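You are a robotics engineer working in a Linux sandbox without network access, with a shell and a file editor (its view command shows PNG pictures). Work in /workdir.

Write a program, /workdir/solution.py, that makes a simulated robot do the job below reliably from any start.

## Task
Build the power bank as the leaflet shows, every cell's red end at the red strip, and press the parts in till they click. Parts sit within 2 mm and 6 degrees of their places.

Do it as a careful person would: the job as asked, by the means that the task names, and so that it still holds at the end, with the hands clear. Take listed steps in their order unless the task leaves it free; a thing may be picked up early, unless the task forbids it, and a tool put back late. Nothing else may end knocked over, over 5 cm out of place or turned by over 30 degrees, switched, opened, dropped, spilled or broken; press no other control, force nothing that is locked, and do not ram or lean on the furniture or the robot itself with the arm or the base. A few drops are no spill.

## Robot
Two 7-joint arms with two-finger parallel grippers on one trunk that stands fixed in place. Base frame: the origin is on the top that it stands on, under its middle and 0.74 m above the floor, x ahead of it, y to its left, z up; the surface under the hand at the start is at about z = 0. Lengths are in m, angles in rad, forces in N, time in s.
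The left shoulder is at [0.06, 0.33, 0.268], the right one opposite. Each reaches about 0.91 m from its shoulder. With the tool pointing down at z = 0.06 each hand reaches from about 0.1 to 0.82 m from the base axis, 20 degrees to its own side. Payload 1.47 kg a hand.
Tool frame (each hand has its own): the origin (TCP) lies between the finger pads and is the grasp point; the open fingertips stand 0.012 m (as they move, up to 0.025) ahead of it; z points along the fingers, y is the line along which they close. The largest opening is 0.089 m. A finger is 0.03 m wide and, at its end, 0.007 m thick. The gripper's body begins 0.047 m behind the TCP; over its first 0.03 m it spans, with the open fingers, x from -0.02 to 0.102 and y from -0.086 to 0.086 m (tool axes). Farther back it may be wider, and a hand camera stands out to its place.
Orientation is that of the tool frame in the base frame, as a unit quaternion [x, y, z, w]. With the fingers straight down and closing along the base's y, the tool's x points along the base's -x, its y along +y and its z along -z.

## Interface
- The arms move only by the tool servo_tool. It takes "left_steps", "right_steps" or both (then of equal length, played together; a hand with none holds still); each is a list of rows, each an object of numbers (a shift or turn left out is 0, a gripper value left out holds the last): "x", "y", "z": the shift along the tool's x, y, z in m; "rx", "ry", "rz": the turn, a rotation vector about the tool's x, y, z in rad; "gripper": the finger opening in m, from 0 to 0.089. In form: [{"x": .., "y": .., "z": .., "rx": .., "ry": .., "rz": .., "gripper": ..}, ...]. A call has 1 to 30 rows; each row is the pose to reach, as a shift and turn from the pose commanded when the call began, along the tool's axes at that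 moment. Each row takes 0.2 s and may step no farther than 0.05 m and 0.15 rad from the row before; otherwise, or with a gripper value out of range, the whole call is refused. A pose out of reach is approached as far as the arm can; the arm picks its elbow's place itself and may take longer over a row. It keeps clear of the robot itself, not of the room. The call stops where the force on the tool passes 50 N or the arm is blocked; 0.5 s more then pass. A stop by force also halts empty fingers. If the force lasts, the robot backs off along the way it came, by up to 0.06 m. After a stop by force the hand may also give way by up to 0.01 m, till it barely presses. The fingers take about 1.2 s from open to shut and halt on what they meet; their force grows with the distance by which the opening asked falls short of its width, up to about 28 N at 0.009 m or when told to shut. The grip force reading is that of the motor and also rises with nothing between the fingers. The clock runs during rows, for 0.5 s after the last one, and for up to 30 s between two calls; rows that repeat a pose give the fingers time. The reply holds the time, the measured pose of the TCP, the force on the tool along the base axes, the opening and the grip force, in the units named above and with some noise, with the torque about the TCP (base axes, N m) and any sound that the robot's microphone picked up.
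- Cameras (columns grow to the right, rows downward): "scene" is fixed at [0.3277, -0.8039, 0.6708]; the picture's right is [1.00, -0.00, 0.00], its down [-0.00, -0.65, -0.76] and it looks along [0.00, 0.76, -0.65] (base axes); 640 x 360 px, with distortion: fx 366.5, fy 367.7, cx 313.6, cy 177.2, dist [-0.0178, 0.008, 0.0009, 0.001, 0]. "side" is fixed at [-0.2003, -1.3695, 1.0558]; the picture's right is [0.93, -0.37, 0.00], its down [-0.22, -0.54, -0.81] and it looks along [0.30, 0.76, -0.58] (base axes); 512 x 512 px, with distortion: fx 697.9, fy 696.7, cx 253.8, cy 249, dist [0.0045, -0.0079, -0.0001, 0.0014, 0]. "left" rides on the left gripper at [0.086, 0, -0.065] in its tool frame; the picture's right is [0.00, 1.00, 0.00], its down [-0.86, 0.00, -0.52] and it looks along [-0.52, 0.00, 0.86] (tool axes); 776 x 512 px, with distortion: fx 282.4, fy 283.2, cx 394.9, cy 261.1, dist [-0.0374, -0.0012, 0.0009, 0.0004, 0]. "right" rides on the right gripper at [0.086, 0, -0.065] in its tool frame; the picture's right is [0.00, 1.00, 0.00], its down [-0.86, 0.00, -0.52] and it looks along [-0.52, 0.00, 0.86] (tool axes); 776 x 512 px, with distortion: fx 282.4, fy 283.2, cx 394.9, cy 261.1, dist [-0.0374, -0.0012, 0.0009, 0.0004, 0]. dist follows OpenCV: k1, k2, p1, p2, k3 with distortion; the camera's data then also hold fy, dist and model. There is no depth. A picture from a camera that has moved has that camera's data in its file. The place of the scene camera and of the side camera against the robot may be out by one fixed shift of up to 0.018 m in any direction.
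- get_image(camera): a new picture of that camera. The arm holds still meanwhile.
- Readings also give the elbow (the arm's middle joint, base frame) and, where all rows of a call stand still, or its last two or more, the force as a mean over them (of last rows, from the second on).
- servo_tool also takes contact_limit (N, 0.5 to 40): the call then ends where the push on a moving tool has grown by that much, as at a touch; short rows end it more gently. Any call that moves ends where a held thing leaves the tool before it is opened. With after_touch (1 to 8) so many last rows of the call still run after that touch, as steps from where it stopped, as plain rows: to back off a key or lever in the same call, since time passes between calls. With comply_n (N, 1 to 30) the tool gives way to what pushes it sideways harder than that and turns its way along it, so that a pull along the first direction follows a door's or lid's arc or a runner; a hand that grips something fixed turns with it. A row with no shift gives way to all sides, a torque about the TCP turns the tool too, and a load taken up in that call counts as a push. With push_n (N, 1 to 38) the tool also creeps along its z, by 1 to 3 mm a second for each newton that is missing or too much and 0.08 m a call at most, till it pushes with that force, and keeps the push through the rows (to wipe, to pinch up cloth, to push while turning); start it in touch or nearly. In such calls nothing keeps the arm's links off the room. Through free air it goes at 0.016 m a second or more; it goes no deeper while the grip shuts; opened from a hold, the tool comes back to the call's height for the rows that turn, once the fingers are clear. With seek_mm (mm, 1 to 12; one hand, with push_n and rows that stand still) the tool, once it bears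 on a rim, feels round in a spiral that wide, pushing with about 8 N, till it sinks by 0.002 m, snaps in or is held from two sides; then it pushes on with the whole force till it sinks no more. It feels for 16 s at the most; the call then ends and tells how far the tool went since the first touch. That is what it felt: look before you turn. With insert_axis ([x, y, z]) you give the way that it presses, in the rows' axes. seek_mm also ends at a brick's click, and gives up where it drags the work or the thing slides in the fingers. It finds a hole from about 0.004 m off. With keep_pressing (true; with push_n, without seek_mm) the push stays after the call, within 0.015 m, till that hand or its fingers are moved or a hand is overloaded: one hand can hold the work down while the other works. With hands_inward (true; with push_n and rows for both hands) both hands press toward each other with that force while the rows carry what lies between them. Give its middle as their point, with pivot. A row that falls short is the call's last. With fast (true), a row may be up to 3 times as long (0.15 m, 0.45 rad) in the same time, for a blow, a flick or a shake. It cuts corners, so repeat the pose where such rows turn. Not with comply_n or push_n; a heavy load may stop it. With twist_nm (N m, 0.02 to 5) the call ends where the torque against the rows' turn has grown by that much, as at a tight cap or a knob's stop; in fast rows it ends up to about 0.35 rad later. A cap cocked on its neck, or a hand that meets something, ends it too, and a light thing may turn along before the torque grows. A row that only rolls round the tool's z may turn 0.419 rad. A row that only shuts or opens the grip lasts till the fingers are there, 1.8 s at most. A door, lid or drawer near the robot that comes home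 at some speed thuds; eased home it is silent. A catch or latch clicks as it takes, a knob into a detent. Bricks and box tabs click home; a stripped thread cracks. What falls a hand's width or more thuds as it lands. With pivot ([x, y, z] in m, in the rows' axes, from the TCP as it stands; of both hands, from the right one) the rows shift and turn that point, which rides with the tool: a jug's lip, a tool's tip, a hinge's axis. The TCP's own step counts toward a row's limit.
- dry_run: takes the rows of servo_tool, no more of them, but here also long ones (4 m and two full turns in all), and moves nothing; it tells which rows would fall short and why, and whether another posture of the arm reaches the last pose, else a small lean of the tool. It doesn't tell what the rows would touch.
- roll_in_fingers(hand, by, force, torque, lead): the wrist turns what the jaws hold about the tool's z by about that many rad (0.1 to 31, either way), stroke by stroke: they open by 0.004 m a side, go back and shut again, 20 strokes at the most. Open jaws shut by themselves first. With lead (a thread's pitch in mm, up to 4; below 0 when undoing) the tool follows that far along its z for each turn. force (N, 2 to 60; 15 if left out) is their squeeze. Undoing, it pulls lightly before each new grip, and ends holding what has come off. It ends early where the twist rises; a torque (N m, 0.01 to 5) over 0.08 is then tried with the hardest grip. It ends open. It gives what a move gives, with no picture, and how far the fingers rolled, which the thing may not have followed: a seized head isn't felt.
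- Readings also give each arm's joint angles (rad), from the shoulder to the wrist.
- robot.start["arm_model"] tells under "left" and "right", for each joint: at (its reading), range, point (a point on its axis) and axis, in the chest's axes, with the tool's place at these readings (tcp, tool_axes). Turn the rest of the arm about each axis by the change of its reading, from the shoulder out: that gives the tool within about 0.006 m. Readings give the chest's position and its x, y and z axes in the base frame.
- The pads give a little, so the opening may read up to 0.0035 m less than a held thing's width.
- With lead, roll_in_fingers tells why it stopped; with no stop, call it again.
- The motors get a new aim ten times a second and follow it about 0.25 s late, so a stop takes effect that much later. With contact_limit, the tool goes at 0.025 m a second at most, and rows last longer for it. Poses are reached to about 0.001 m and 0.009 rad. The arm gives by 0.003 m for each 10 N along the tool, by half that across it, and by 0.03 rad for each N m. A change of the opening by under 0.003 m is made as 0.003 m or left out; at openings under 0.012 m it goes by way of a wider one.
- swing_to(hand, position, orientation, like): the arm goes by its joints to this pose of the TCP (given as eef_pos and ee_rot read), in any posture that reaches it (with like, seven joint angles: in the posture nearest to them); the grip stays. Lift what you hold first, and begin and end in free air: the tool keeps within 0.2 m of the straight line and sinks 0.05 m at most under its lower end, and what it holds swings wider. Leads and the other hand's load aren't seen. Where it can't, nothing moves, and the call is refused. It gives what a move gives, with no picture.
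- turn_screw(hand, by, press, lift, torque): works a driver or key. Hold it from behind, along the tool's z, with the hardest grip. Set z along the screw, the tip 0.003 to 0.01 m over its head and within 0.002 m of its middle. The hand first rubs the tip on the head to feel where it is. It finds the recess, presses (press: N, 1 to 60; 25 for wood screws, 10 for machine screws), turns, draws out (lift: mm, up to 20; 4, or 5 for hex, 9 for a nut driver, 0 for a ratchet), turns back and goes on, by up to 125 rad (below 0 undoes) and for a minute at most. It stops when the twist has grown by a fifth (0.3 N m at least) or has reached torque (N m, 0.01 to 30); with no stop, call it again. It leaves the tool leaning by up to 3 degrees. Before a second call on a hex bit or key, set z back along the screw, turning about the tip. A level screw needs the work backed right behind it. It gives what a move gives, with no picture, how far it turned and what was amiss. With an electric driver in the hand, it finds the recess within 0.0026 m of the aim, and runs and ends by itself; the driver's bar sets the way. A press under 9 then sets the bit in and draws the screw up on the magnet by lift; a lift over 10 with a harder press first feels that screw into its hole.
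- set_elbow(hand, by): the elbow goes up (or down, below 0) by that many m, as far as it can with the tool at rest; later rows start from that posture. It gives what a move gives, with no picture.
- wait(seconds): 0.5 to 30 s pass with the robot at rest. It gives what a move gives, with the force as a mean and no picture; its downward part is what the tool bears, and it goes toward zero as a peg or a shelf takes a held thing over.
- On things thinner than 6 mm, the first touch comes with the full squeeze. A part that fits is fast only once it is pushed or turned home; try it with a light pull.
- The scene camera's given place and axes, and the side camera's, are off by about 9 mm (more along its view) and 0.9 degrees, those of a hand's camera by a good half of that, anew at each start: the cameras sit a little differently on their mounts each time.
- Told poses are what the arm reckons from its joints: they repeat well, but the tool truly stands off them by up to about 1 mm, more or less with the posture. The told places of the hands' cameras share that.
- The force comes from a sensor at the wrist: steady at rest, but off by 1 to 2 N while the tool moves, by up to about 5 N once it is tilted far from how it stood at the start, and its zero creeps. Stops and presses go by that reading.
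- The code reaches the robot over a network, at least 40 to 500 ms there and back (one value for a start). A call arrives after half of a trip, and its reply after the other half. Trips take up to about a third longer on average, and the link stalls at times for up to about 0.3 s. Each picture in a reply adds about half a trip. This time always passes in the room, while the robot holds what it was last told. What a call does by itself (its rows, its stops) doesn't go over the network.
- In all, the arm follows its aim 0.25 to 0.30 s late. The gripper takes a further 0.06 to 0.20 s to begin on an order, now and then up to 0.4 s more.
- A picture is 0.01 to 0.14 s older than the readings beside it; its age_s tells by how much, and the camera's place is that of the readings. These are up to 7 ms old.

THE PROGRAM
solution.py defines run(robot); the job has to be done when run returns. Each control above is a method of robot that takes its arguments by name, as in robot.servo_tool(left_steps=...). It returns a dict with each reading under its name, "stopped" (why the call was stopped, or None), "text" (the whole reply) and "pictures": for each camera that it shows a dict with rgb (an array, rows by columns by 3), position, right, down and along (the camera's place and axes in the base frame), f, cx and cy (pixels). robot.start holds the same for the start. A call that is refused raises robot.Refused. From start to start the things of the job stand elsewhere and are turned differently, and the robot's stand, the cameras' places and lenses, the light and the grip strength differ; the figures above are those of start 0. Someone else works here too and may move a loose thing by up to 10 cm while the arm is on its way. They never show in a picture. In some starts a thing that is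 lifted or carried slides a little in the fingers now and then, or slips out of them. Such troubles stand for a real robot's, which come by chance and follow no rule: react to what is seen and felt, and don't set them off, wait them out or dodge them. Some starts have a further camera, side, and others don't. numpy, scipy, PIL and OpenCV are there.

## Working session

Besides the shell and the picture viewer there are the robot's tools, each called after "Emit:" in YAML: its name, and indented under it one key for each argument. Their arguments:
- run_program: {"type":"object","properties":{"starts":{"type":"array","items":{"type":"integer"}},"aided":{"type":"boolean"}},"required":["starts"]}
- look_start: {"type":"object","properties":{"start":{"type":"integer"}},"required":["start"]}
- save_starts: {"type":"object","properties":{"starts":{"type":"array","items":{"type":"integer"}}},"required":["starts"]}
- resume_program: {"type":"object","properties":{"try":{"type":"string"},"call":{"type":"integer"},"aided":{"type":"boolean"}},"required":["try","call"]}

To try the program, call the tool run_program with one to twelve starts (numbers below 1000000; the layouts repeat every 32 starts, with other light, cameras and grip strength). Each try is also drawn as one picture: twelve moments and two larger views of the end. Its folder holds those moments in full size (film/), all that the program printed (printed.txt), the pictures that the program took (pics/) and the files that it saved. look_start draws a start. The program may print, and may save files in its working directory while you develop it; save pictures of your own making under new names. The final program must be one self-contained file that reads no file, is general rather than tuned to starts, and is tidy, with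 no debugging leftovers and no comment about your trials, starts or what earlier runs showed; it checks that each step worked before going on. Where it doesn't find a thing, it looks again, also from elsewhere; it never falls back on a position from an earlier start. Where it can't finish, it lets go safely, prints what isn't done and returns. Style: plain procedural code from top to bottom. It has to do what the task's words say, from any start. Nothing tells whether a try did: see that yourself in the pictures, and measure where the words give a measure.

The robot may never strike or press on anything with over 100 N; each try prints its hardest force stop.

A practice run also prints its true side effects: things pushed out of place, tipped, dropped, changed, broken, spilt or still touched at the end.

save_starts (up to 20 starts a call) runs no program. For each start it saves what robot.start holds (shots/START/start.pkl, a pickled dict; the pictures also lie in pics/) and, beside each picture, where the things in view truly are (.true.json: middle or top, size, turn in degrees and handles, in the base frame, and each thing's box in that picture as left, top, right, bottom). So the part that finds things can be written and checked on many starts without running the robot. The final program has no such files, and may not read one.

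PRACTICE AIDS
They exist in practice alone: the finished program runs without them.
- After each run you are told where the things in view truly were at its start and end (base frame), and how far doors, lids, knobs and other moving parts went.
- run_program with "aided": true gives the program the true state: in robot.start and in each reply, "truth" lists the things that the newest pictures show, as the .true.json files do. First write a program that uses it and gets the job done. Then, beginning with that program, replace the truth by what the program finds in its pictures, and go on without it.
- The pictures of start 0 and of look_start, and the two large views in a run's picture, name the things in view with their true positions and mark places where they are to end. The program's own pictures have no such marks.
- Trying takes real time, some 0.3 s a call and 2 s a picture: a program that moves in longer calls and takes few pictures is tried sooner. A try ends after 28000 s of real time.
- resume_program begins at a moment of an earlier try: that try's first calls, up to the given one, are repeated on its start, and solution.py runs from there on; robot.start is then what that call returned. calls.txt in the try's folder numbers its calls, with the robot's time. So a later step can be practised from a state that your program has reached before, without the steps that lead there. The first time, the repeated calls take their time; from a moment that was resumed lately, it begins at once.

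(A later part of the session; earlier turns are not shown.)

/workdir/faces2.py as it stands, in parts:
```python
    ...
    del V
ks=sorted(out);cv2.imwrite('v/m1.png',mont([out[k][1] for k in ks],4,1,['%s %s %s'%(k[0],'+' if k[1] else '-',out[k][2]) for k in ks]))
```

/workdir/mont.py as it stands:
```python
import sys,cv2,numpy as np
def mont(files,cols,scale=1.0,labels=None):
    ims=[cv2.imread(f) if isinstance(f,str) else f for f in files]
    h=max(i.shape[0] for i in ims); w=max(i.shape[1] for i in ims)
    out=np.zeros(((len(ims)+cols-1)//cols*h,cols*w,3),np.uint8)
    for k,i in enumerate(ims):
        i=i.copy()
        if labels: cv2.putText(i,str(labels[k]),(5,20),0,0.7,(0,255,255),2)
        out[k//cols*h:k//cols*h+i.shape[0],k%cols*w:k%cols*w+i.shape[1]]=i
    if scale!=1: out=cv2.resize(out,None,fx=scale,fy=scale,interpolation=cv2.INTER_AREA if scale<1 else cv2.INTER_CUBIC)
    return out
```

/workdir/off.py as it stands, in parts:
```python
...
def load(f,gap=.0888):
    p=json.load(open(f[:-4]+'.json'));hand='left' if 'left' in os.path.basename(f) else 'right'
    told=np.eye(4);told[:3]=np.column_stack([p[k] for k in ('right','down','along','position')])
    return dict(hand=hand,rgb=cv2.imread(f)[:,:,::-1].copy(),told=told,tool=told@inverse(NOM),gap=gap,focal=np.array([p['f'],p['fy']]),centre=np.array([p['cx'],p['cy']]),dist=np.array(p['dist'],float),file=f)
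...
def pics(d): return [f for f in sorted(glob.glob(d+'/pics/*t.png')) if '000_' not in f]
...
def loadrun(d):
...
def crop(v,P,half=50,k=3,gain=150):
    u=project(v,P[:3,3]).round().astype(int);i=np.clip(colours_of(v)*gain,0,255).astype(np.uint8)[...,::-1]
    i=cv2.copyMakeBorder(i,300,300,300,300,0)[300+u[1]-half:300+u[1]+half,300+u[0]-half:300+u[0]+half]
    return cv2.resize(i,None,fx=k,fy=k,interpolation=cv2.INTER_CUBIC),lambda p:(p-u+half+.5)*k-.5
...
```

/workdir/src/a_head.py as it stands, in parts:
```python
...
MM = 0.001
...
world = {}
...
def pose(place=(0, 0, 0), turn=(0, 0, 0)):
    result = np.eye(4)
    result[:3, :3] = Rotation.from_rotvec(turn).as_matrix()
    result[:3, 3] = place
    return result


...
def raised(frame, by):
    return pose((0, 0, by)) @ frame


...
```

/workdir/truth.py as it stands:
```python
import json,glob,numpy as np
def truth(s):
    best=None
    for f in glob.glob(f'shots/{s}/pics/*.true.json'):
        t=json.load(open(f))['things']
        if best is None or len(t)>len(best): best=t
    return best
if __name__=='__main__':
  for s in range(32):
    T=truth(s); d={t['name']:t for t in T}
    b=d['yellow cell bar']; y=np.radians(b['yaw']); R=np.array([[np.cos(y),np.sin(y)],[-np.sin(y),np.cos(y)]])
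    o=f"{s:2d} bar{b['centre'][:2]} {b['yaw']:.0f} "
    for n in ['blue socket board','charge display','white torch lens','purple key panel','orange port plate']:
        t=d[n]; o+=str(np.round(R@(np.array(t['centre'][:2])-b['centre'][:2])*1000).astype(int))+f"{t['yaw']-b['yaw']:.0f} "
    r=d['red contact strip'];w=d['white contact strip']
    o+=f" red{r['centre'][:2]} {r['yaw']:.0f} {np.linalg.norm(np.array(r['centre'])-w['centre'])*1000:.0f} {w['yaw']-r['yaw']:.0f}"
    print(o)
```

Emit:
run_program:
  starts: [16,17,19,20,21,22]
  aided: true

```text
start 16: the program ran to its end; ended at 772 s after 404 calls; force stops 0; side effects: none; picture: runs/027_start16/film.png
truly, at the start (base frame, m): red contact strip middle [0.485, 0.237, 0.013], turned -83.0 degrees; white contact strip middle [0.445, 0.232, 0.013], turned -83.0 degrees; orange port plate middle [0.212, -0.51, 0.014], turned -95.0 degrees; white torch lens middle [0.214, -0.405, 0.014], turned -95.0 degrees; purple key panel middle [0.21, -0.457, 0.014], turned -95.0 degrees; green round cell middle [0.331, 0.425, 0.009], turned -125.0 degrees; green round cell middle [0.317, 0.302, 0.014], turned 97.0 degrees; green round cell middle [0.078, 0.162, 0.009], turned 161.0 degrees; green round cell middle [0.312, 0.254, 0.016], turned 123.0 degrees; green round cell middle [0.33, 0.2, 0.014], turned 97.0 degrees; green round cell middle [0.176, 0.109, 0.009], turned -109.0 degrees; green round cell middle [0.244, -0.01, 0.009], turned 176.0 degrees; green round cell middle [0.185, -0.003, 0.009], turned -135.0 degrees; blue socket board middle [0.223, -0.3, 0.02], turned -95.0 degrees; charge display middle [0.219, -0.355, 0.014], turned -95.0 degrees; yellow cell bar middle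 [0.277, -0.405, 0.016], turned -95.0 degrees
truly, at the end (base frame, m): red contact strip middle [0.399, 0.168, 0.013], turned -85.0 degrees; white contact strip middle [0.309, -0.101, 0.027], turned -95.0 degrees; orange port plate middle [0.212, -0.51, 0.014], turned -95.0 degrees; white torch lens middle [0.27, -0.341, 0.014], turned -96.0 degrees; purple key panel middle [0.38, -0.258, 0.01], turned 23.0 degrees; green round cell middle [0.331, 0.425, 0.009], turned -125.0 degrees; green round cell middle [0.317, 0.302, 0.014], turned 97.0 degrees; green round cell middle [0.078, 0.162, 0.009], turned 161.0 degrees; green round cell middle [0.312, 0.254, 0.016], turned 123.0 degrees; green round cell middle [0.33, 0.2, 0.014], turned 97.0 degrees; green round cell middle [0.176, 0.109, 0.009], turned -109.0 degrees; green round cell middle [0.287, -0.02, 0.038], turned -148.0 degrees; green round cell middle [0.245, -0.115, 0.017], turned -137.0 degrees; blue socket board middle [0.297, -0.207, 0.03], turned -90.0 degrees; charge display middle [0.286, -0.292, 0.008], turned 76.0 degrees; yellow cell bar middle [0.315, -0.323, 0.01], turned -94.0 degrees

start 17: the program ran to its end; ended at 715 s after 425 calls; force stops 0; side effects: none; picture: runs/027_start17/film.png
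truly, at the start (base frame, m): red contact strip middle [0.443, 0.08, 0.013], turned -90.0 degrees; white contact strip middle [0.403, 0.08, 0.013], turned -90.0 degrees; orange port plate middle [0.168, -0.657, 0.014], turned -98.0 degrees; white torch lens middle [0.175, -0.552, 0.014], turned -98.0 degrees; purple key panel middle [0.168, -0.604, 0.014], turned -98.0 degrees; green round cell middle [0.4, 0.309, 0.009], turned -61.0 degrees; green round cell middle [0.254, 0.241, 0.011], turned 30.0 degrees; green round cell middle [0.353, 0.165, 0.013], turned 14.0 degrees; green round cell middle [0.285, 0.097, 0.014], turned -90.0 degrees; green round cell middle [0.285, 0.063, 0.014], turned 90.0 degrees; green round cell middle [0.275, -0.003, 0.015], turned 108.0 degrees; green round cell middle [0.149, 0.065, 0.009], turned 26.0 degrees; green round cell middle [0.285, -0.039, 0.014], turned -90.0 degrees; blue socket board middle [0.19, -0.448, 0.02], turned -98.0 degrees; charge display middle [0.182, -0.503, 0.014], turned -98.0 degrees; yellow cell bar middle [0.239, -0.556, 0.016], turned -98.0 degrees
truly, at the end (base frame, m): red contact strip middle [0.415, -0.077, 0.005], turned -92.0 degrees; white contact strip middle [0.401, 0.08, 0.013], turned -90.0 degrees; orange port plate middle [0.332, -0.294, 0.035], turned -56.0 degrees; white torch lens middle [0.28, -0.388, 0.002], turned -92.0 degrees; purple key panel middle [0.271, -0.495, 0.006], turned -60.0 degrees; green round cell middle [0.4, 0.309, 0.009], turned -61.0 degrees; green round cell middle [0.254, 0.24, 0.011], turned 30.0 degrees; green round cell middle [0.353, 0.164, 0.013], turned 14.0 degrees; green round cell middle [0.285, 0.097, 0.014], turned -90.0 degrees; green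 round cell middle [0.32, -0.074, 0.009], turned 101.0 degrees; green round cell middle [0.275, -0.003, 0.015], turned 108.0 degrees; green round cell middle [0.149, 0.065, 0.009], turned 26.0 degrees; green round cell middle [0.293, -0.123, 0.035], turned -84.0 degrees; blue socket board middle [0.319, -0.315, 0.023], turned -128.0 degrees; charge display middle [0.28, -0.557, 0.008], turned -5.0 degrees; yellow cell bar middle [0.371, -0.345, 0.019], turned -121.0 degrees

start 19: the program ran to its end; ended at 925 s after 437 calls; force stops 0; side effects: pb cell7 on the floor; picture: runs/027_start19/film.png
truly, at the start (base frame, m): red contact strip middle [0.45, 0.291, 0.013], turned -90.0 degrees; white contact strip middle [0.41, 0.29, 0.013], turned -90.0 degrees; orange port plate middle [0.194, -0.432, 0.014], turned -115.0 degrees; white torch lens middle [0.232, -0.334, 0.014], turned -115.0 degrees; purple key panel middle [0.21, -0.381, 0.014], turned -115.0 degrees; green round cell middle [0.174, 0.413, 0.009], turned 35.0 degrees; green round cell middle [0.292, 0.375, 0.014], turned 90.0 degrees; green round cell middle [0.292, 0.341, 0.014], turned -90.0 degrees; green round cell middle [0.336, 0.298, 0.013], turned 107.0 degrees; green round cell middle [0.165, 0.347, 0.009], turned 139.0 degrees; green round cell middle [0.098, 0.135, 0.009], turned 32.0 degrees; green round cell middle [0.347, 0.184, 0.013], turned -54.0 degrees; green round cell middle [0.199, 0.098, 0.009], turned -119.0 degrees; blue socket board middle [0.277, -0.239, 0.02], turned -115.0 degrees; charge display middle [0.253, -0.289, 0.014], turned -115.0 degrees; yellow cell bar middle [0.291, -0.356, 0.016], turned -115.0 degrees
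truly, at the end (base frame, m): red contact strip middle [0.426, 0.211, 0.006], turned -92.0 degrees; white contact strip middle [0.431, 0.076, 0.007], turned -68.0 degrees; orange port plate middle [0.435, -0.125, 0.002], turned 145.0 degrees; white torch lens middle [0.391, -0.205, 0.002], turned -61.0 degrees; purple key panel middle [0.232, -0.415, 0.014], turned -5.0 degrees; green round cell middle [0.174, 0.413, 0.009], turned 35.0 degrees; green round cell middle [0.321, 0.073, 0.024], turned -90.0 degrees; green round cell middle [0.289, 0.341, 0.014], turned -90.0 degrees; green round cell middle [0.333, 0.298, 0.013], turned 107.0 degrees; green round cell middle [0.165, 0.347, 0.009], turned 139.0 degrees; green round cell middle [0.098, 0.135, 0.009], turned 32.0 degrees; green round cell middle [0.345, 0.184, 0.013], turned -53.0 degrees; green round cell middle [-0.025, -0.355, -0.731], turned -115.0 degrees; blue socket board middle [0.288, -0.216, 0.01], turned -113.0 degrees; charge display middle [0.308, -0.198, 0.004], turned -117.0 degrees; yellow cell bar middle [0.32, -0.001, 0.036], turned -90.0 degrees

start 20: the program ran to its end; ended at 748 s after 419 calls; force stops 0; side effects: none; picture: runs/027_start20/film.png
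truly, at the start (base frame, m): red contact strip middle [0.461, 0.095, 0.013], turned -85.0 degrees; white contact strip middle [0.421, 0.091, 0.013], turned -85.0 degrees; orange port plate middle [0.284, -0.656, 0.014], turned -92.0 degrees; white torch lens middle [0.281, -0.55, 0.014], turned -92.0 degrees; purple key panel middle [0.279, -0.602, 0.014], turned -92.0 degrees; green round cell middle [0.293, 0.2, 0.014], turned -85.0 degrees; green round cell middle [0.296, 0.166, 0.014], turned 95.0 degrees; green round cell middle [0.142, 0.051, 0.009], turned 166.0 degrees; green round cell middle [0.19, 0.062, 0.009], turned -176.0 degrees; green round cell middle [0.305, 0.064, 0.014], turned 95.0 degrees; green round cell middle [0.066, -0.112, 0.009], turned -108.0 degrees; green round cell middle [0.165, -0.2, 0.009], turned 153.0 degrees; green round cell middle [0.09, -0.176, 0.009], turned -75.0 degrees; blue socket board middle [0.285, -0.445, 0.02], turned -92.0 degrees; charge display middle [0.283, -0.5, 0.014], turned -92.0 degrees; yellow cell bar middle [0.344, -0.548, 0.016], turned -92.0 degrees
truly, at the end (base frame, m): red contact strip middle [0.37, -0.174, 0.025], turned -91.0 degrees; white contact strip middle [0.359, -0.096, 0.032], turned -96.0 degrees; orange port plate middle [0.349, -0.414, 0.014], turned -91.0 degrees; white torch lens middle [0.316, -0.272, 0.025], turned -3.0 degrees; purple key panel middle [0.279, -0.603, 0.014], turned -94.0 degrees; green round cell middle [0.293, 0.2, 0.014], turned -85.0 degrees; green round cell middle [0.296, 0.166, 0.014], turned 95.0 degrees; green round cell middle [0.142, 0.051, 0.009], turned 166.0 degrees; green round cell middle [0.258, -0.002, 0.013], turned 83.0 degrees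; green round cell middle [0.321, -0.125, 0.033], turned -98.0 degrees; green round cell middle [0.066, -0.112, 0.009], turned -108.0 degrees; green round cell middle [0.165, -0.2, 0.009], turned 153.0 degrees; green round cell middle [0.09, -0.176, 0.009], turned -75.0 degrees; blue socket board middle [0.311, -0.309, 0.028], turned -80.0 degrees; charge display middle [0.339, -0.313, 0.031], turned -49.0 degrees; yellow cell bar middle [0.342, -0.193, 0.042], turned -82.0 degrees

start 21: the program ran to its end; ended at 732 s after 416 calls; force stops 0; side effects: none; picture: runs/027_start21/film.png
truly, at the start (base frame, m): red contact strip middle [0.443, 0.08, 0.013], turned -90.0 degrees; white contact strip middle [0.403, 0.08, 0.013], turned -90.0 degrees; orange port plate middle [0.233, -0.643, 0.014], turned -100.0 degrees; white torch lens middle [0.243, -0.538, 0.014], turned -100.0 degrees; purple key panel middle [0.235, -0.59, 0.014], turned -100.0 degrees; green round cell middle [0.099, 0.171, 0.009], turned 151.0 degrees; green round cell middle [0.18, 0.264, 0.009], turned -2.0 degrees; green round cell middle [0.285, 0.131, 0.014], turned -90.0 degrees; green round cell middle [0.356, 0.128, 0.013], turned -169.0 degrees; green round cell middle [0.285, 0.063, 0.014], turned 90.0 degrees; green round cell middle [0.285, 0.029, 0.014], turned -90.0 degrees; green round cell middle [0.147, 0.016, 0.009], turned -168.0 degrees; green round cell middle [0.285, -0.039, 0.014], turned -90.0 degrees; blue socket board middle [0.261, -0.435, 0.02], turned -100.0 degrees; charge display middle [0.252, -0.489, 0.014], turned -100.0 degrees; yellow cell bar middle [0.306, -0.544, 0.016], turned -100.0 degrees
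truly, at the end (base frame, m): red contact strip middle [0.395, -0.128, 0.004], turned -85.0 degrees; white contact strip middle [0.302, -0.213, 0.034], turned -80.0 degrees; orange port plate middle [0.363, -0.392, 0.002], turned -12.0 degrees; white torch lens middle [0.254, -0.545, 0.009], turned -133.0 degrees; purple key panel middle [0.349, -0.497, 0.006], turned -86.0 degrees; green round cell middle [0.099, 0.171, 0.009], turned 151.0 degrees; green round cell middle [0.18, 0.264, 0.009], turned -2.0 degrees; green round cell middle [0.285, 0.131, 0.014], turned -90.0 degrees; green round cell middle [0.358, 0.128, 0.013], turned -169.0 degrees; green round cell middle [0.308, -0.124, 0.032], turned -107.0 degrees; green round cell middle [0.285, 0.029, 0.014], turned -90.0 degrees; green round cell middle [0.379, -0.031, 0.013], turned -65.0 degrees; green round cell middle [0.285, -0.039, 0.014], turned -90.0 degrees; blue socket board middle [0.298, -0.378, 0.006], turned -103.0 degrees; charge display middle [0.324, -0.373, 0.011], turned -104.0 degrees; yellow cell bar middle [0.346, -0.266, 0.032], turned -89.0 degrees

start 22: the program ran to its end; ended at 773 s after 424 calls; force stops 0; side effects: none; picture: runs/027_start22/film.png
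truly, at the start (base frame, m): red contact strip middle [0.448, 0.118, 0.013], turned -89.0 degrees; white contact strip middle [0.408, 0.117, 0.013], turned -89.0 degrees; orange port plate middle [0.153, -0.631, 0.014], turned -102.0 degrees; white torch lens middle [0.167, -0.527, 0.014], turned -102.0 degrees; purple key panel middle [0.157, -0.578, 0.014], turned -102.0 degrees; green round cell middle [0.319, 0.263, 0.012], turned 6.0 degrees; green round cell middle [0.177, 0.147, 0.009], turned 30.0 degrees; green round cell middle [0.289, 0.165, 0.014], turned -89.0 degrees; green round cell middle [0.132, 0.073, 0.009], turned -60.0 degrees; green round cell middle [0.291, 0.097, 0.014], turned 91.0 degrees; green round cell middle [0.291, 0.063, 0.014], turned -89.0 degrees; green round cell middle [0.176, -0.111, 0.009], turned 79.0 degrees; green round cell middle [0.3, -0.073, 0.009], turned 82.0 degrees; blue socket board middle [0.189, -0.424, 0.02], turned -102.0 degrees; charge display middle [0.178, -0.478, 0.014], turned -102.0 degrees; yellow cell bar middle [0.23, -0.535, 0.016], turned -102.0 degrees
truly, at the end (base frame, m): red contact strip middle [0.415, -0.216, 0.002], turned -71.0 degrees; white contact strip middle [0.296, -0.2, 0.029], turned -85.0 degrees; orange port plate middle [0.343, -0.43, 0.006], turned 10.0 degrees; white torch lens middle [0.252, -0.439, 0.014], turned -35.0 degrees; purple key panel middle [0.252, -0.521, 0.006], turned -124.0 degrees; green round cell middle [0.321, 0.263, 0.012], turned 5.0 degrees; green round cell middle [0.177, 0.147, 0.009], turned 30.0 degrees; green round cell middle [0.289, 0.165, 0.014], turned -89.0 degrees; green round cell middle [0.132, 0.073, 0.009], turned -60.0 degrees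; green round cell middle [0.319, -0.038, 0.009], turned -79.0 degrees; green round cell middle [0.291, 0.063, 0.014], turned -89.0 degrees; green round cell middle [0.224, -0.158, 0.009], turned -36.0 degrees; green round cell middle [0.3, -0.07, 0.009], turned 82.0 degrees; blue socket board middle [0.288, -0.393, 0.008], turned -92.0 degrees; charge display middle [0.179, -0.541, 0.011], turned 78.0 degrees; yellow cell bar middle [0.278, -0.471, 0.012], turned -103.0 degrees
```

```bash
cd /workdir; export OMP_NUM_THREADS=1; grep -h '^drop\|refused' runs/027_*/notes.txt | wc -l; cat > mkdrops.py <<'E'
from off import *
D=[]
for d in sorted(glob.glob('runs/027_*')):
    V=pickle.load(open(d+'/views.pkl','rb'));F=pics(d);W=loadrun(d)
    for l in open(d+'/notes.txt'):
        m=re.match(r'drop (.*?) \[(.*?)\] \[(.*?)\] (.*) view (\d+)',l)
        if not m: continue
        k=int(m[5]);vs=[dict(v) for v in W[k:k+4]]
        for v in vs: del v['rgb'];v.pop('plan')
        D.append(dict(run=d,name=m[1],at=np.array(m[2].split(),float)*MM,c=np.array(m[3].split(),float)*MM,info=m[4],views=vs,tc=dict(world['table colour']),mount=dict(world['mount'])))
    del W
pickle.dump(D,open('drops.pkl','wb'));print(len(D))
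E
python3 mkdrops.py; cat >> off.py <<'E'
def drop(e):
    world['table colour']=e['tc'];world['mount']=e['mount'];v=e['views'][0];world['case']=v['case'];world['jig']=('jig',raised(v['case'][v['hand']],.013));world['loose']=list(v['loose']);world['built']=[];world['front']=world['jig'][1][0,3]+.08
    return [dict(v,rgb=cv2.imread(v['file'])[:,:,::-1].copy()) for v in e['views']]
E
cat > sd.py <<'E'
from off import *
D=pickle.load(open('drops.pkl','rb'));names=sys.argv[1].replace('_',' ').split(',');half=int(sys.argv[2]);k=float(sys.argv[3]);ims=[];lab=[]
for i,e in enumerate(D):
    if e['name'] not in names: continue
    V=drop(e)
    for v in (V[1],V[3]): ims.append(crop(v,pose(e['c']),half,k,170)[0]);lab.append('%d %s z%.0f'%(i,e['info'],e['c'][2]*1000))
cv2.imwrite('v/m1.png',mont(ims,int(sys.argv[4]),1,lab))
E
python3 sd.py board,display 50 2.5 6
```

```text
65
65
```

View /workdir/v/m1.png

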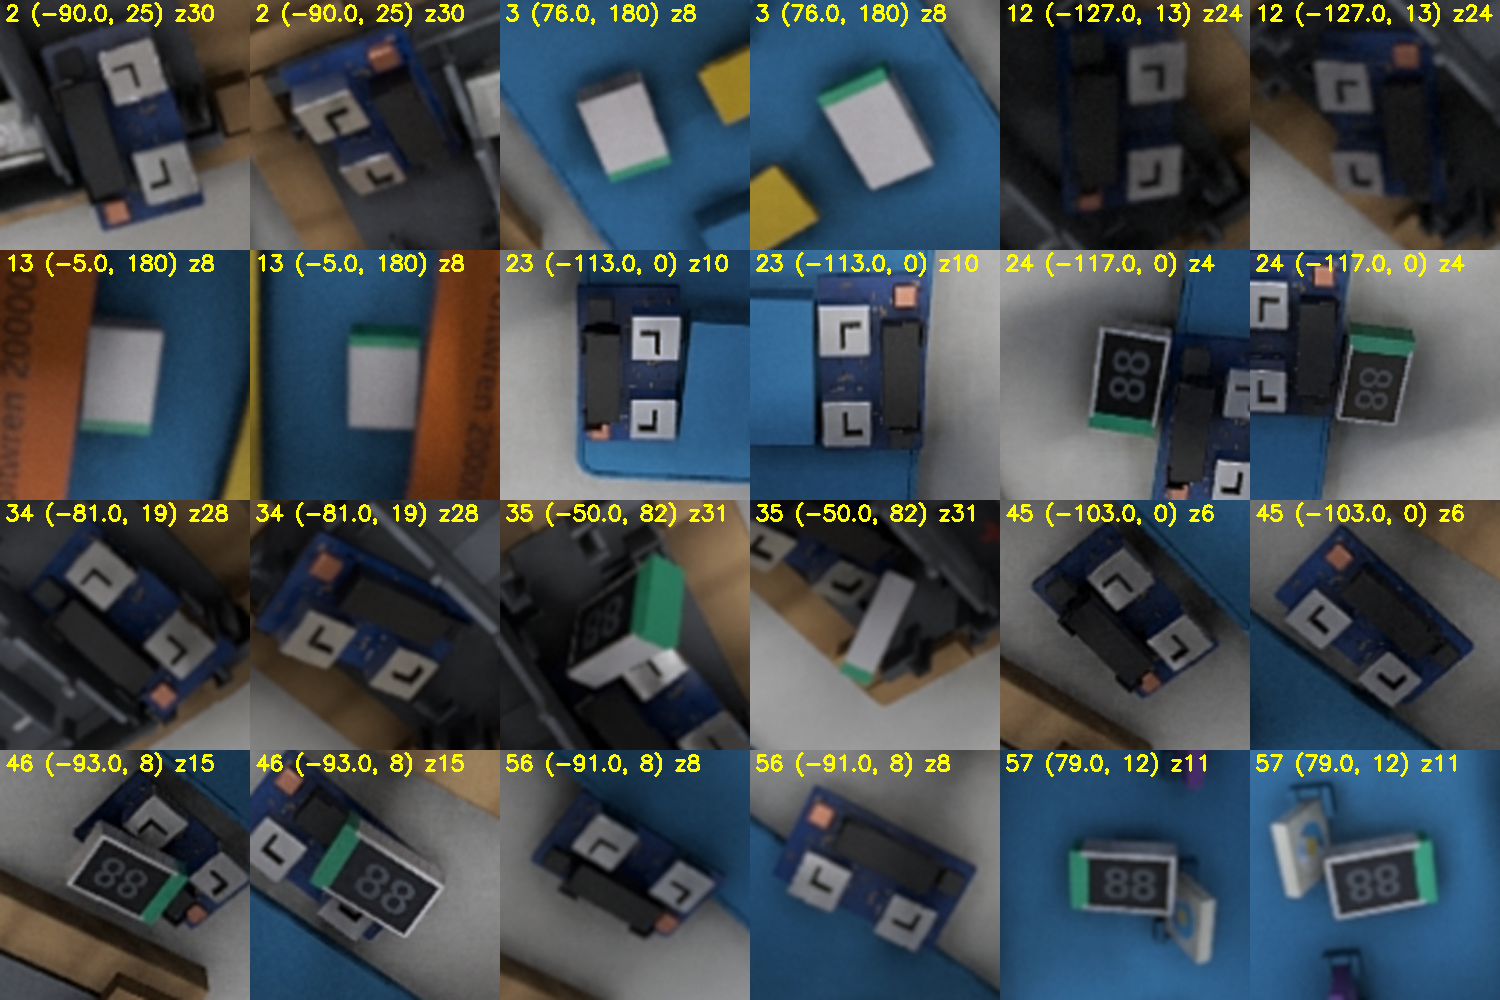

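```bash
cd /workdir; ls; wc -l src/*; cat mkd.sh mk.sh; cat src/a_head.py src/k_things.py src/b_arm.py
```

```text
__pycache__
ba.py
ba2.py
ba3.py
ba7.pkl
body.py
col.py
drops.pkl
e7.pkl
ed.py
faces.py
faces2.py
geo.py
geo2.py
geo3.py
kin.py
kin0.py
kin2.py
lay.py
lib0.py
lib1.py
mk.sh
mkd.sh
mkdrops.py
mkres.py
mont.py
off.py
pics
runs
sd.py
shots
show.py
solution.py
src
st.py
start0
t1.py
t2.py
t3.py
t4.py
t5.py
t6.py
t7.py
t8.py
t9.py
truth.py
v
vis.py
   68 src/a_head.py
  180 src/b_arm.py
  158 src/c_see.py
   71 src/d_case.py
  101 src/e_fit.py
   77 src/f_look.py
  128 src/g_plan.py
  203 src/h_work.py
   61 src/k_things.py
   30 src/t_data.py
   29 src/t_map.py
   13 src/t_res.py
   12 src/t_survey.py
   10 src/t_sw.py
   32 src/t_x.py
   57 src/y_dbg.py
 1230 total
#!/bin/bash
/workdir/mk.sh a_head.py k_things.py b_arm.py c_see.py d_case.py e_fit.py f_look.py g_plan.py h_work.py y_dbg.py "$@"
#!/bin/bash
cd /workdir/src && cat "$@" > ../solution.py && python3 -m py_compile ../solution.py && wc -l ../solution.py
"""Builds the power bank kit, guided by the two hand cameras.

Poses are 4 x 4 matrices in the base frame; lengths are in metres unless a name says mm.
"""
import itertools

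import cv2
import numpy as np
from scipy.optimize import least_squares
from scipy.spatial.transform import Rotation

MM = 0.001
HANDS = ("left", "right")
SHOULDER = {"left": np.array([0.06, 0.33]), "right": np.array([0.06, -0.33])}
OUTER_SIDE = {"left": 1, "right": -1}
TRAVEL_HEIGHT = 0.11

# What the program has learnt so far: readings, camera corrections, places of things.
world = {}


# ---------------------------------------------------------------- poses

def wrap(angle):
    return (angle + np.pi) % (2 * np.pi) - np.pi


def pose(place=(0, 0, 0), turn=(0, 0, 0)):
    result = np.eye(4)
    result[:3, :3] = Rotation.from_rotvec(turn).as_matrix()
    result[:3, 3] = place
    return result


def flat(x, y, z, yaw):
    return pose((x, y, z), (0, 0, yaw))


def pointing_down(x, y, z, heading):
    """The tool with its fingers down and its camera toward the heading."""
    return flat(x, y, z, heading) @ np.diag([1.0, -1.0, -1.0, 1.0])


def raised(frame, by):
    return pose((0, 0, by)) @ frame


def yaw_of(frame):
    return np.arctan2(frame[1, 0], frame[0, 0])


def turn_of(frame):
    return Rotation.from_matrix(frame[:3, :3]).as_rotvec()


def apply(frame, points):
    return np.asarray(points, float) @ frame[:3, :3].T + frame[:3, 3]


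def inverse(frame):
    return np.linalg.inv(frame)


def distance(first, second):
    """How far apart two poses are; a turn counts as the way of a point 0.2 m from its axis."""
    return np.linalg.norm(np.r_[first[:3, 3] - second[:3, 3], 0.2 * turn_of(inverse(first) @ second)])


# ---------------------------------------------------------------- the things

# Mixtures of red, green and blue in which a part stands out from what is round it.
TINTS = {"light": (1, 0, 0), "shade": (0, -1, 0), "red": (1, -1, 0), "orange": (1, 0, -1), "yellow": (0.5, 0.5, -1),
         "purple": (1, -0.6, 0), "green": (-0.3, 1, -0.7), "not orange": (-1, 0, 1)}
CELL_RADIUS = 9.2
ALONG_X, ALONG_Y = 0.0, np.pi / 2

# Each thing's frame lies in the middle of its top face (a cell's on its axis); all in mm.
#   half size, depth, peak: its extent round, below and above the frame;  heights: where the frame may lie at rest
#   top view: painted patches (paint, half size, centre), later ones on top, to be seen that far below the frame
#   rims: rectangles (tint, half size, centre) of its top face that hold more of the tint than their surroundings
#   grips: (heading of the hand's camera, width, depth of the fingertips, height that they must keep in the case
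#           or None where they don't fit into it, drawback)
THINGS = {
    "jig": {"half size": (126, 57), "peak": 24, "heights": [13], "grain": 3, "least score": 0.2,
            "top view": [("wood", (126, 57), (0, 0)), ("dark", (110, 42), (0, 0))]},
    "cover": {"half size": (110, 42), "depth": 15.5, "peak": 21.5, "heights": [20], "grain": 3, "least score": 0.4,
              "top view": [("orange", (110, 42), (0, 0)), ("", (45, 10), (0, 0)), ("", (9, 13.5), (83.5, 0))],
              "rims": [("orange", (110, 42), (0, 0)), ("not orange", (8.9, 13.9), (83.5, 0))],
              "grips": [(ALONG_X, 16, -7.5, 0, 0)], "clicks": True},
    "bar": {"half size": (88, 9), "depth": 3, "heights": [17, 5], "grain": 2.5, "least score": 0.45,
            "top view": [("yellow", (88, 9), (0, 0))], "rims": [("yellow", (88, 9), (0, 0))],
            "grips": [(ALONG_X, 18, 3.5, 34, 0)], "clicks": True, "symmetric": True},
    "cell": {"half size": (9.2, 32.5), "depth": 9.2, "peak": 8.7, "heights": [12], "grain": 2, "least score": 0.36,
             "top view": [("green", (9.2, 32.5), (0, 0)), ("red", (9.2, 4), (0, 28.5))],
             "grips": [(ALONG_X, 65, 3, 33.5, 0), (ALONG_Y, 18.4, 2, 34.2, 0.5)], "clicks": True},
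    "red strip": {"half size": (85, 2), "depth": 17, "heights": [21], "grain": 2, "least score": 0.2,
                  "top view": [("red", (85, 2), (0, 0))], "rims": [("red", (85, 2), (0, 0))],
                  "grips": [(ALONG_X, 4, 6, 30.5, 0)], "symmetric": True},
    "plate": {"half size": (1.5, 29), "depth": 19, "heights": [23], "grain": 2, "least score": 0.2,
              "top view": [("orange", (3, 29), (0, 0))], "below": 8, "rims": [("orange", (1.5, 29), (0, 0))],
              "grips": [(ALONG_Y, 3, 7, 31.5, 0)], "symmetric": True},
    "key": {"half size": (10, 2), "depth": 19, "heights": [23], "grain": 1.5, "least score": 0.12,
            "top view": [("purple", (10, 3), (0, 0))], "below": 6, "rims": [("purple", (10, 2), (0, 0))],
            "grips": [(ALONG_X, 4, 6, 31, 0), (ALONG_Y, 20, 6, 31, 1)], "symmetric": True},
    "board": {"half size": (14, 25), "depth": 8.5, "peak": 0.7, "heights": [22.5, 10], "grain": 1.5, "least score": 0.28,
              "top view": [("navy", (14, 25), (0, 0)), ("dark", (6, 16), (-7, 0)),
                           ("grey", (6.4, 6.5), (7.6, 12.9)), ("grey", (6.4, 6.5), (7.6, -12.9))],
              "rims": [("light", (6.4, 6.5), (7.6, 12.9)), ("light", (6.4, 6.5), (7.6, -12.9))],
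              "grips": [(ALONG_X, 39, 4.5, 0, 0), (ALONG_Y, 28, 7.5, None, 3)], "grip shift": -1, "clicks": True},
    "display": {"half size": (9, 14), "depth": 8, "heights": [18, 10], "grain": 1.5, "least score": 0.3,
                "top view": [("grey", (9, 14), (0, 0)), ("green", (9, 2), (0, -12))],
                "rims": [("light", (9, 14), (0, 0)), ("shade", (7.5, 10.7), (0, 1.2)), ("green", (9, 2.3), (0, -11.8))],
                "grips": [(ALONG_X, 28, 4, 0, 0), (ALONG_Y, 18, 4, None, 3)], "grip shift": 1, "press shift": 3,
                "clicks": True},
    "white strip": {"half size": (85, 2), "depth": 17, "heights": [21], "grain": 2, "least score": 0.18,
                    "top view": [("white", (85, 2), (0, 0))], "rims": [("light", (85, 2), (0, 0))],
                    "grips": [(ALONG_X, 4, 6, 30.5, 0)], "symmetric": True},
    "lens": {"half size": (10, 2), "depth": 19, "heights": [23], "grain": 1.5, "least score": 0.3,
             "top view": [("white", (10, 2), (0, 0))], "rims": [("light", (10, 2), (0, 0))],
             "grips": [(ALONG_X, 4, 6, 31, 0), (ALONG_Y, 20, 6, 31, 1)], "symmetric": True},
}

# The leaflet's steps: each part with the place of its frame in the case's frame, in mm.
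BAYS = [-93.0 + 21.4 * k for k in range(8)]
STEPS = ([("red strip", (-18.5, 35.2, 32)), ("white strip", (-18.5, -35.2, 32)), ("board", (86, 0, 23.5)),
          ("display", (84, 0, 32)), ("plate", (105, 0, 34)), ("lens", (86, -37.5, 34)), ("key", (86, 37.5, 34))]
         + [("cell", (x, 0, 24)) for x in BAYS] + [("bar", (-18.5, 0, 36.5)), ("cover", (0, 0, 38.7))])


# ---------------------------------------------------------------- arms

def other_hand(hand):
    return HANDS[hand == "left"]


def measured(hand):
    reply = world["reply"]
    return pose(reply[hand + "_eef_pos"], Rotation.from_quat(reply[hand + "_ee_rot"]).as_rotvec())


def opening(hand):
    return world["reply"][hand + "_opening"]


def tip_reach(gap):
    """How far the fingertips stand ahead of the TCP at this opening."""
    return np.interp(gap / MM, [0, 8, 20, 30, 40, 60, 75, 89], [24.5, 25.3, 25.3, 25.1, 24.2, 21.2, 17.2, 12.2]) * MM


def rows_for(hand, poses, gap):
    back = inverse(world["aim"][hand])
    rows = []
    for goal in poses:
        step = back @ goal
        row = dict(zip(("x", "y", "z", "rx", "ry", "rz"), map(float, np.r_[step[:3, 3], turn_of(step)])))
        if gap is not None:
            row["gripper"] = float(gap)
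        rows.append(row)
    return {hand + "_steps": rows}


def play(hand, poses, gap=None, **options):
    """Runs the tool through the poses; tells whether it arrived at the last one."""
    for first in range(0, len(poses), 30):
        chunk = poses[first:first + 30]
        reply = world["reply"] = world["robot"].servo_tool(**rows_for(hand, chunk, gap), **options)
        world["clicks"] += reply["text"].count("heard: snap")
        goal, now = chunk[-1], measured(hand)
        miss = np.r_[now[:3, 3] - goal[:3, 3], turn_of(now @ inverse(goal))]
        # Rows count from the commanded pose: small misses are joint steps, large ones have moved that pose.
        large = np.abs(miss) > [1.5 * MM] * 3 + [0.015] * 3
        taken = np.where(large, miss, 0.2 * miss)
        aim = pose(turn=taken[3:]) @ goal
        aim[:3, 3] = goal[:3, 3] + taken[:3]
        world["aim"][hand] = aim
        note_move(hand, miss, reply, options)
        if reply["stopped"] or "out of reach" in reply["text"]:
            return False
    return True


def straight(start, goal, step=0.04):
    shift, turn = goal[:3, 3] - start[:3, 3], turn_of(inverse(start) @ goal)
    count = int(max(np.linalg.norm(shift) / step, np.linalg.norm(turn) / 0.13)) + 1
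    return [pose(shift * k / count) @ start @ pose(turn=turn * k / count) for k in range(1, count + 1)]


def can_reach(hand, poses):
    return "every row is in reach" in world["robot"].dry_run(**rows_for(hand, poses, None))["text"]


def move(hand, goal, step=0.04, gap=None, **options):
    return play(hand, straight(world["aim"][hand], goal, step), gap, **options)


def rise(hand, height, step=0.03):
    aim = world["aim"][hand]
    return aim[2, 3] > height - 0.004 or move(hand, raised(aim, height - aim[2, 3]), step)


def set_fingers(hand, gap):
    play(hand, [world["aim"][hand]], gap)
    return opening(hand)


def to_polar(hand, tool, posture):
    """Radius, bearing, height, heading against the bearing and lean of a tool pose, seen from the shoulder."""
    out = tool[:2, 3] - SHOULDER[hand]
    bearing = np.arctan2(out[1], out[0])
    axis = flat(0, 0, 0, -bearing)[:3, :3] @ tool[:3, 2]
    lean = np.cross([0, 0, -1], axis) / np.sinc(np.arccos(np.clip(-axis[2], -1, 1)) / np.pi)
    twist = yaw_of(pose(turn=-lean) @ flat(0, 0, 0, -bearing) @ tool)
    middle = -2.4 * posture
    return np.array([np.hypot(*out), bearing, tool[2, 3], middle + wrap(twist - middle), lean[0], lean[1]])


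def from_polar(hand, radius, bearing, height, twist, lean_aside=0.0, lean_in=0.0):
    place = flat(*SHOULDER[hand], height, bearing) @ pose((radius, 0, 0), (lean_aside, lean_in, 0))
    return place @ pointing_down(0, 0, 0, twist)


def suits(hand, tool, posture):
    """Posture 0 is the usual one; with the wrist flipped to either side (1, -1) the tool gets nearer the arm's foot."""
    radius, _, _, twist, _, lean_in = to_polar(hand, tool, posture)
    if posture == 0:
        return radius + 0.2 * min(lean_in, 0.1) >= 0.23 and abs(twist) <= 2.55
    return radius <= 0.48 and -4.85 <= twist * posture <= 0.15


def posture_for(hand, tools):
    side = 1 if to_polar(hand, tools[0], 0)[3] < 0 else -1
    for posture in (world["posture"][hand], 0, side, -side):
        if all(suits(hand, tool, posture) for tool in tools):
            return posture
    return None


def arc(hand, goal):
    """A way round the arm's own foot that keeps back from the leaflet while the tool turns."""
    start, front = world["aim"][hand], world["front"]
    inner = [pose((min(front - tool[0, 3], 0), 0, 0)) @ tool for tool in (start, goal)]
    first, last = (to_polar(hand, tool, world["posture"][hand]) for tool in inner)
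    change = last - first
    length = np.linalg.norm([change[0], change[1] * max(first[0], last[0]), change[2]])
    turn = max(abs(change[1] + change[3]) + np.linalg.norm(change[4:]), abs(change[1]))
    count = int(max(length / 0.034, turn / 0.12)) + 1
    poses = straight(start, inner[0], 0.03)
    for k in range(1, count + 1):
        point = first + change * k / count
        point[0] = min(point[0], (front - SHOULDER[hand][0]) / max(np.cos(point[1]), 0.1))
        poses += straight(poses[-1], from_polar(hand, *point), 0.045)
    return poses + straight(poses[-1], goal, 0.03)


def swing(hand, tool, posture):
    _, bearing, _, twist, _, _ = to_polar(hand, tool, posture)
    if posture == 0:
        like = np.array([bearing, -0.5, 0, 2.4, 0, 1.0, -twist])
    else:
        like = np.array([bearing - 1.95 * posture, 0.37, 2.27 * posture, 2.05, 2.6 * posture, -0.89, -2.6 * posture - twist])
    like[::2] *= -OUTER_SIDE[hand]
    world["reply"] = world["robot"].swing_to(
        hand=hand, position=tool[:3, 3].tolist(), like=like.tolist(),
        orientation=Rotation.from_matrix(tool[:3, :3]).as_quat().tolist())
    world["aim"][hand], world["posture"][hand] = tool, posture
    note_swing(hand, like, tool)


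def change_posture(hand, posture):
    station = from_polar(hand, 0.40, 0.7 * OUTER_SIDE[hand], 0.30, 0.0, lean_in=-0.5)
    play(hand, arc(hand, station))
    if posture and world["posture"][hand]:
        swing(hand, station, 0)
    swing(hand, station, posture)


def park(hand):
    if not world["parked"][hand]:
        rise(hand, TRAVEL_HEIGHT)
        play(hand, arc(hand, from_polar(hand, 0.36, 1.45 * OUTER_SIDE[hand], 0.22, 0.0, lean_in=0.35)))
        world["parked"][hand] = True


def travel(hand, goal, gap=None, posture=None, loaded=False):
    """Takes the tool over the things on the table to a pose above them. Only an empty hand can change its posture."""
    park(other_hand(hand))
    world["parked"][hand] = False
    if posture is None:
        posture = posture_for(hand, [goal]) or 0
    rise(hand, min(TRAVEL_HEIGHT, goal[2, 3]))
    if posture == world["posture"][hand]:
        near = distance(world["aim"][hand], goal) < 0.11
        poses = straight(world["aim"][hand], goal, 0.03) if near else arc(hand, goal)
        if loaded or can_reach(hand, poses[:30]):
            return play(hand, poses, gap)
        note("  reset posture")
    rise(hand, TRAVEL_HEIGHT)
    change_posture(hand, posture)
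    return play(hand, arc(hand, goal), gap)


def start_up(robot):
    world.update(robot=robot, reply=robot.start, clicks=0, aim={}, posture={}, parked={}, case={}, loose=[], built=[], front=0.40,
                 mount={hand: np.zeros(6) for hand in HANDS})
    for hand in HANDS:
        swing(hand, from_polar(hand, 0.33, 0.3 * OUTER_SIDE[hand], 0.32, 0.0), 0)
        world["parked"][hand] = False
```

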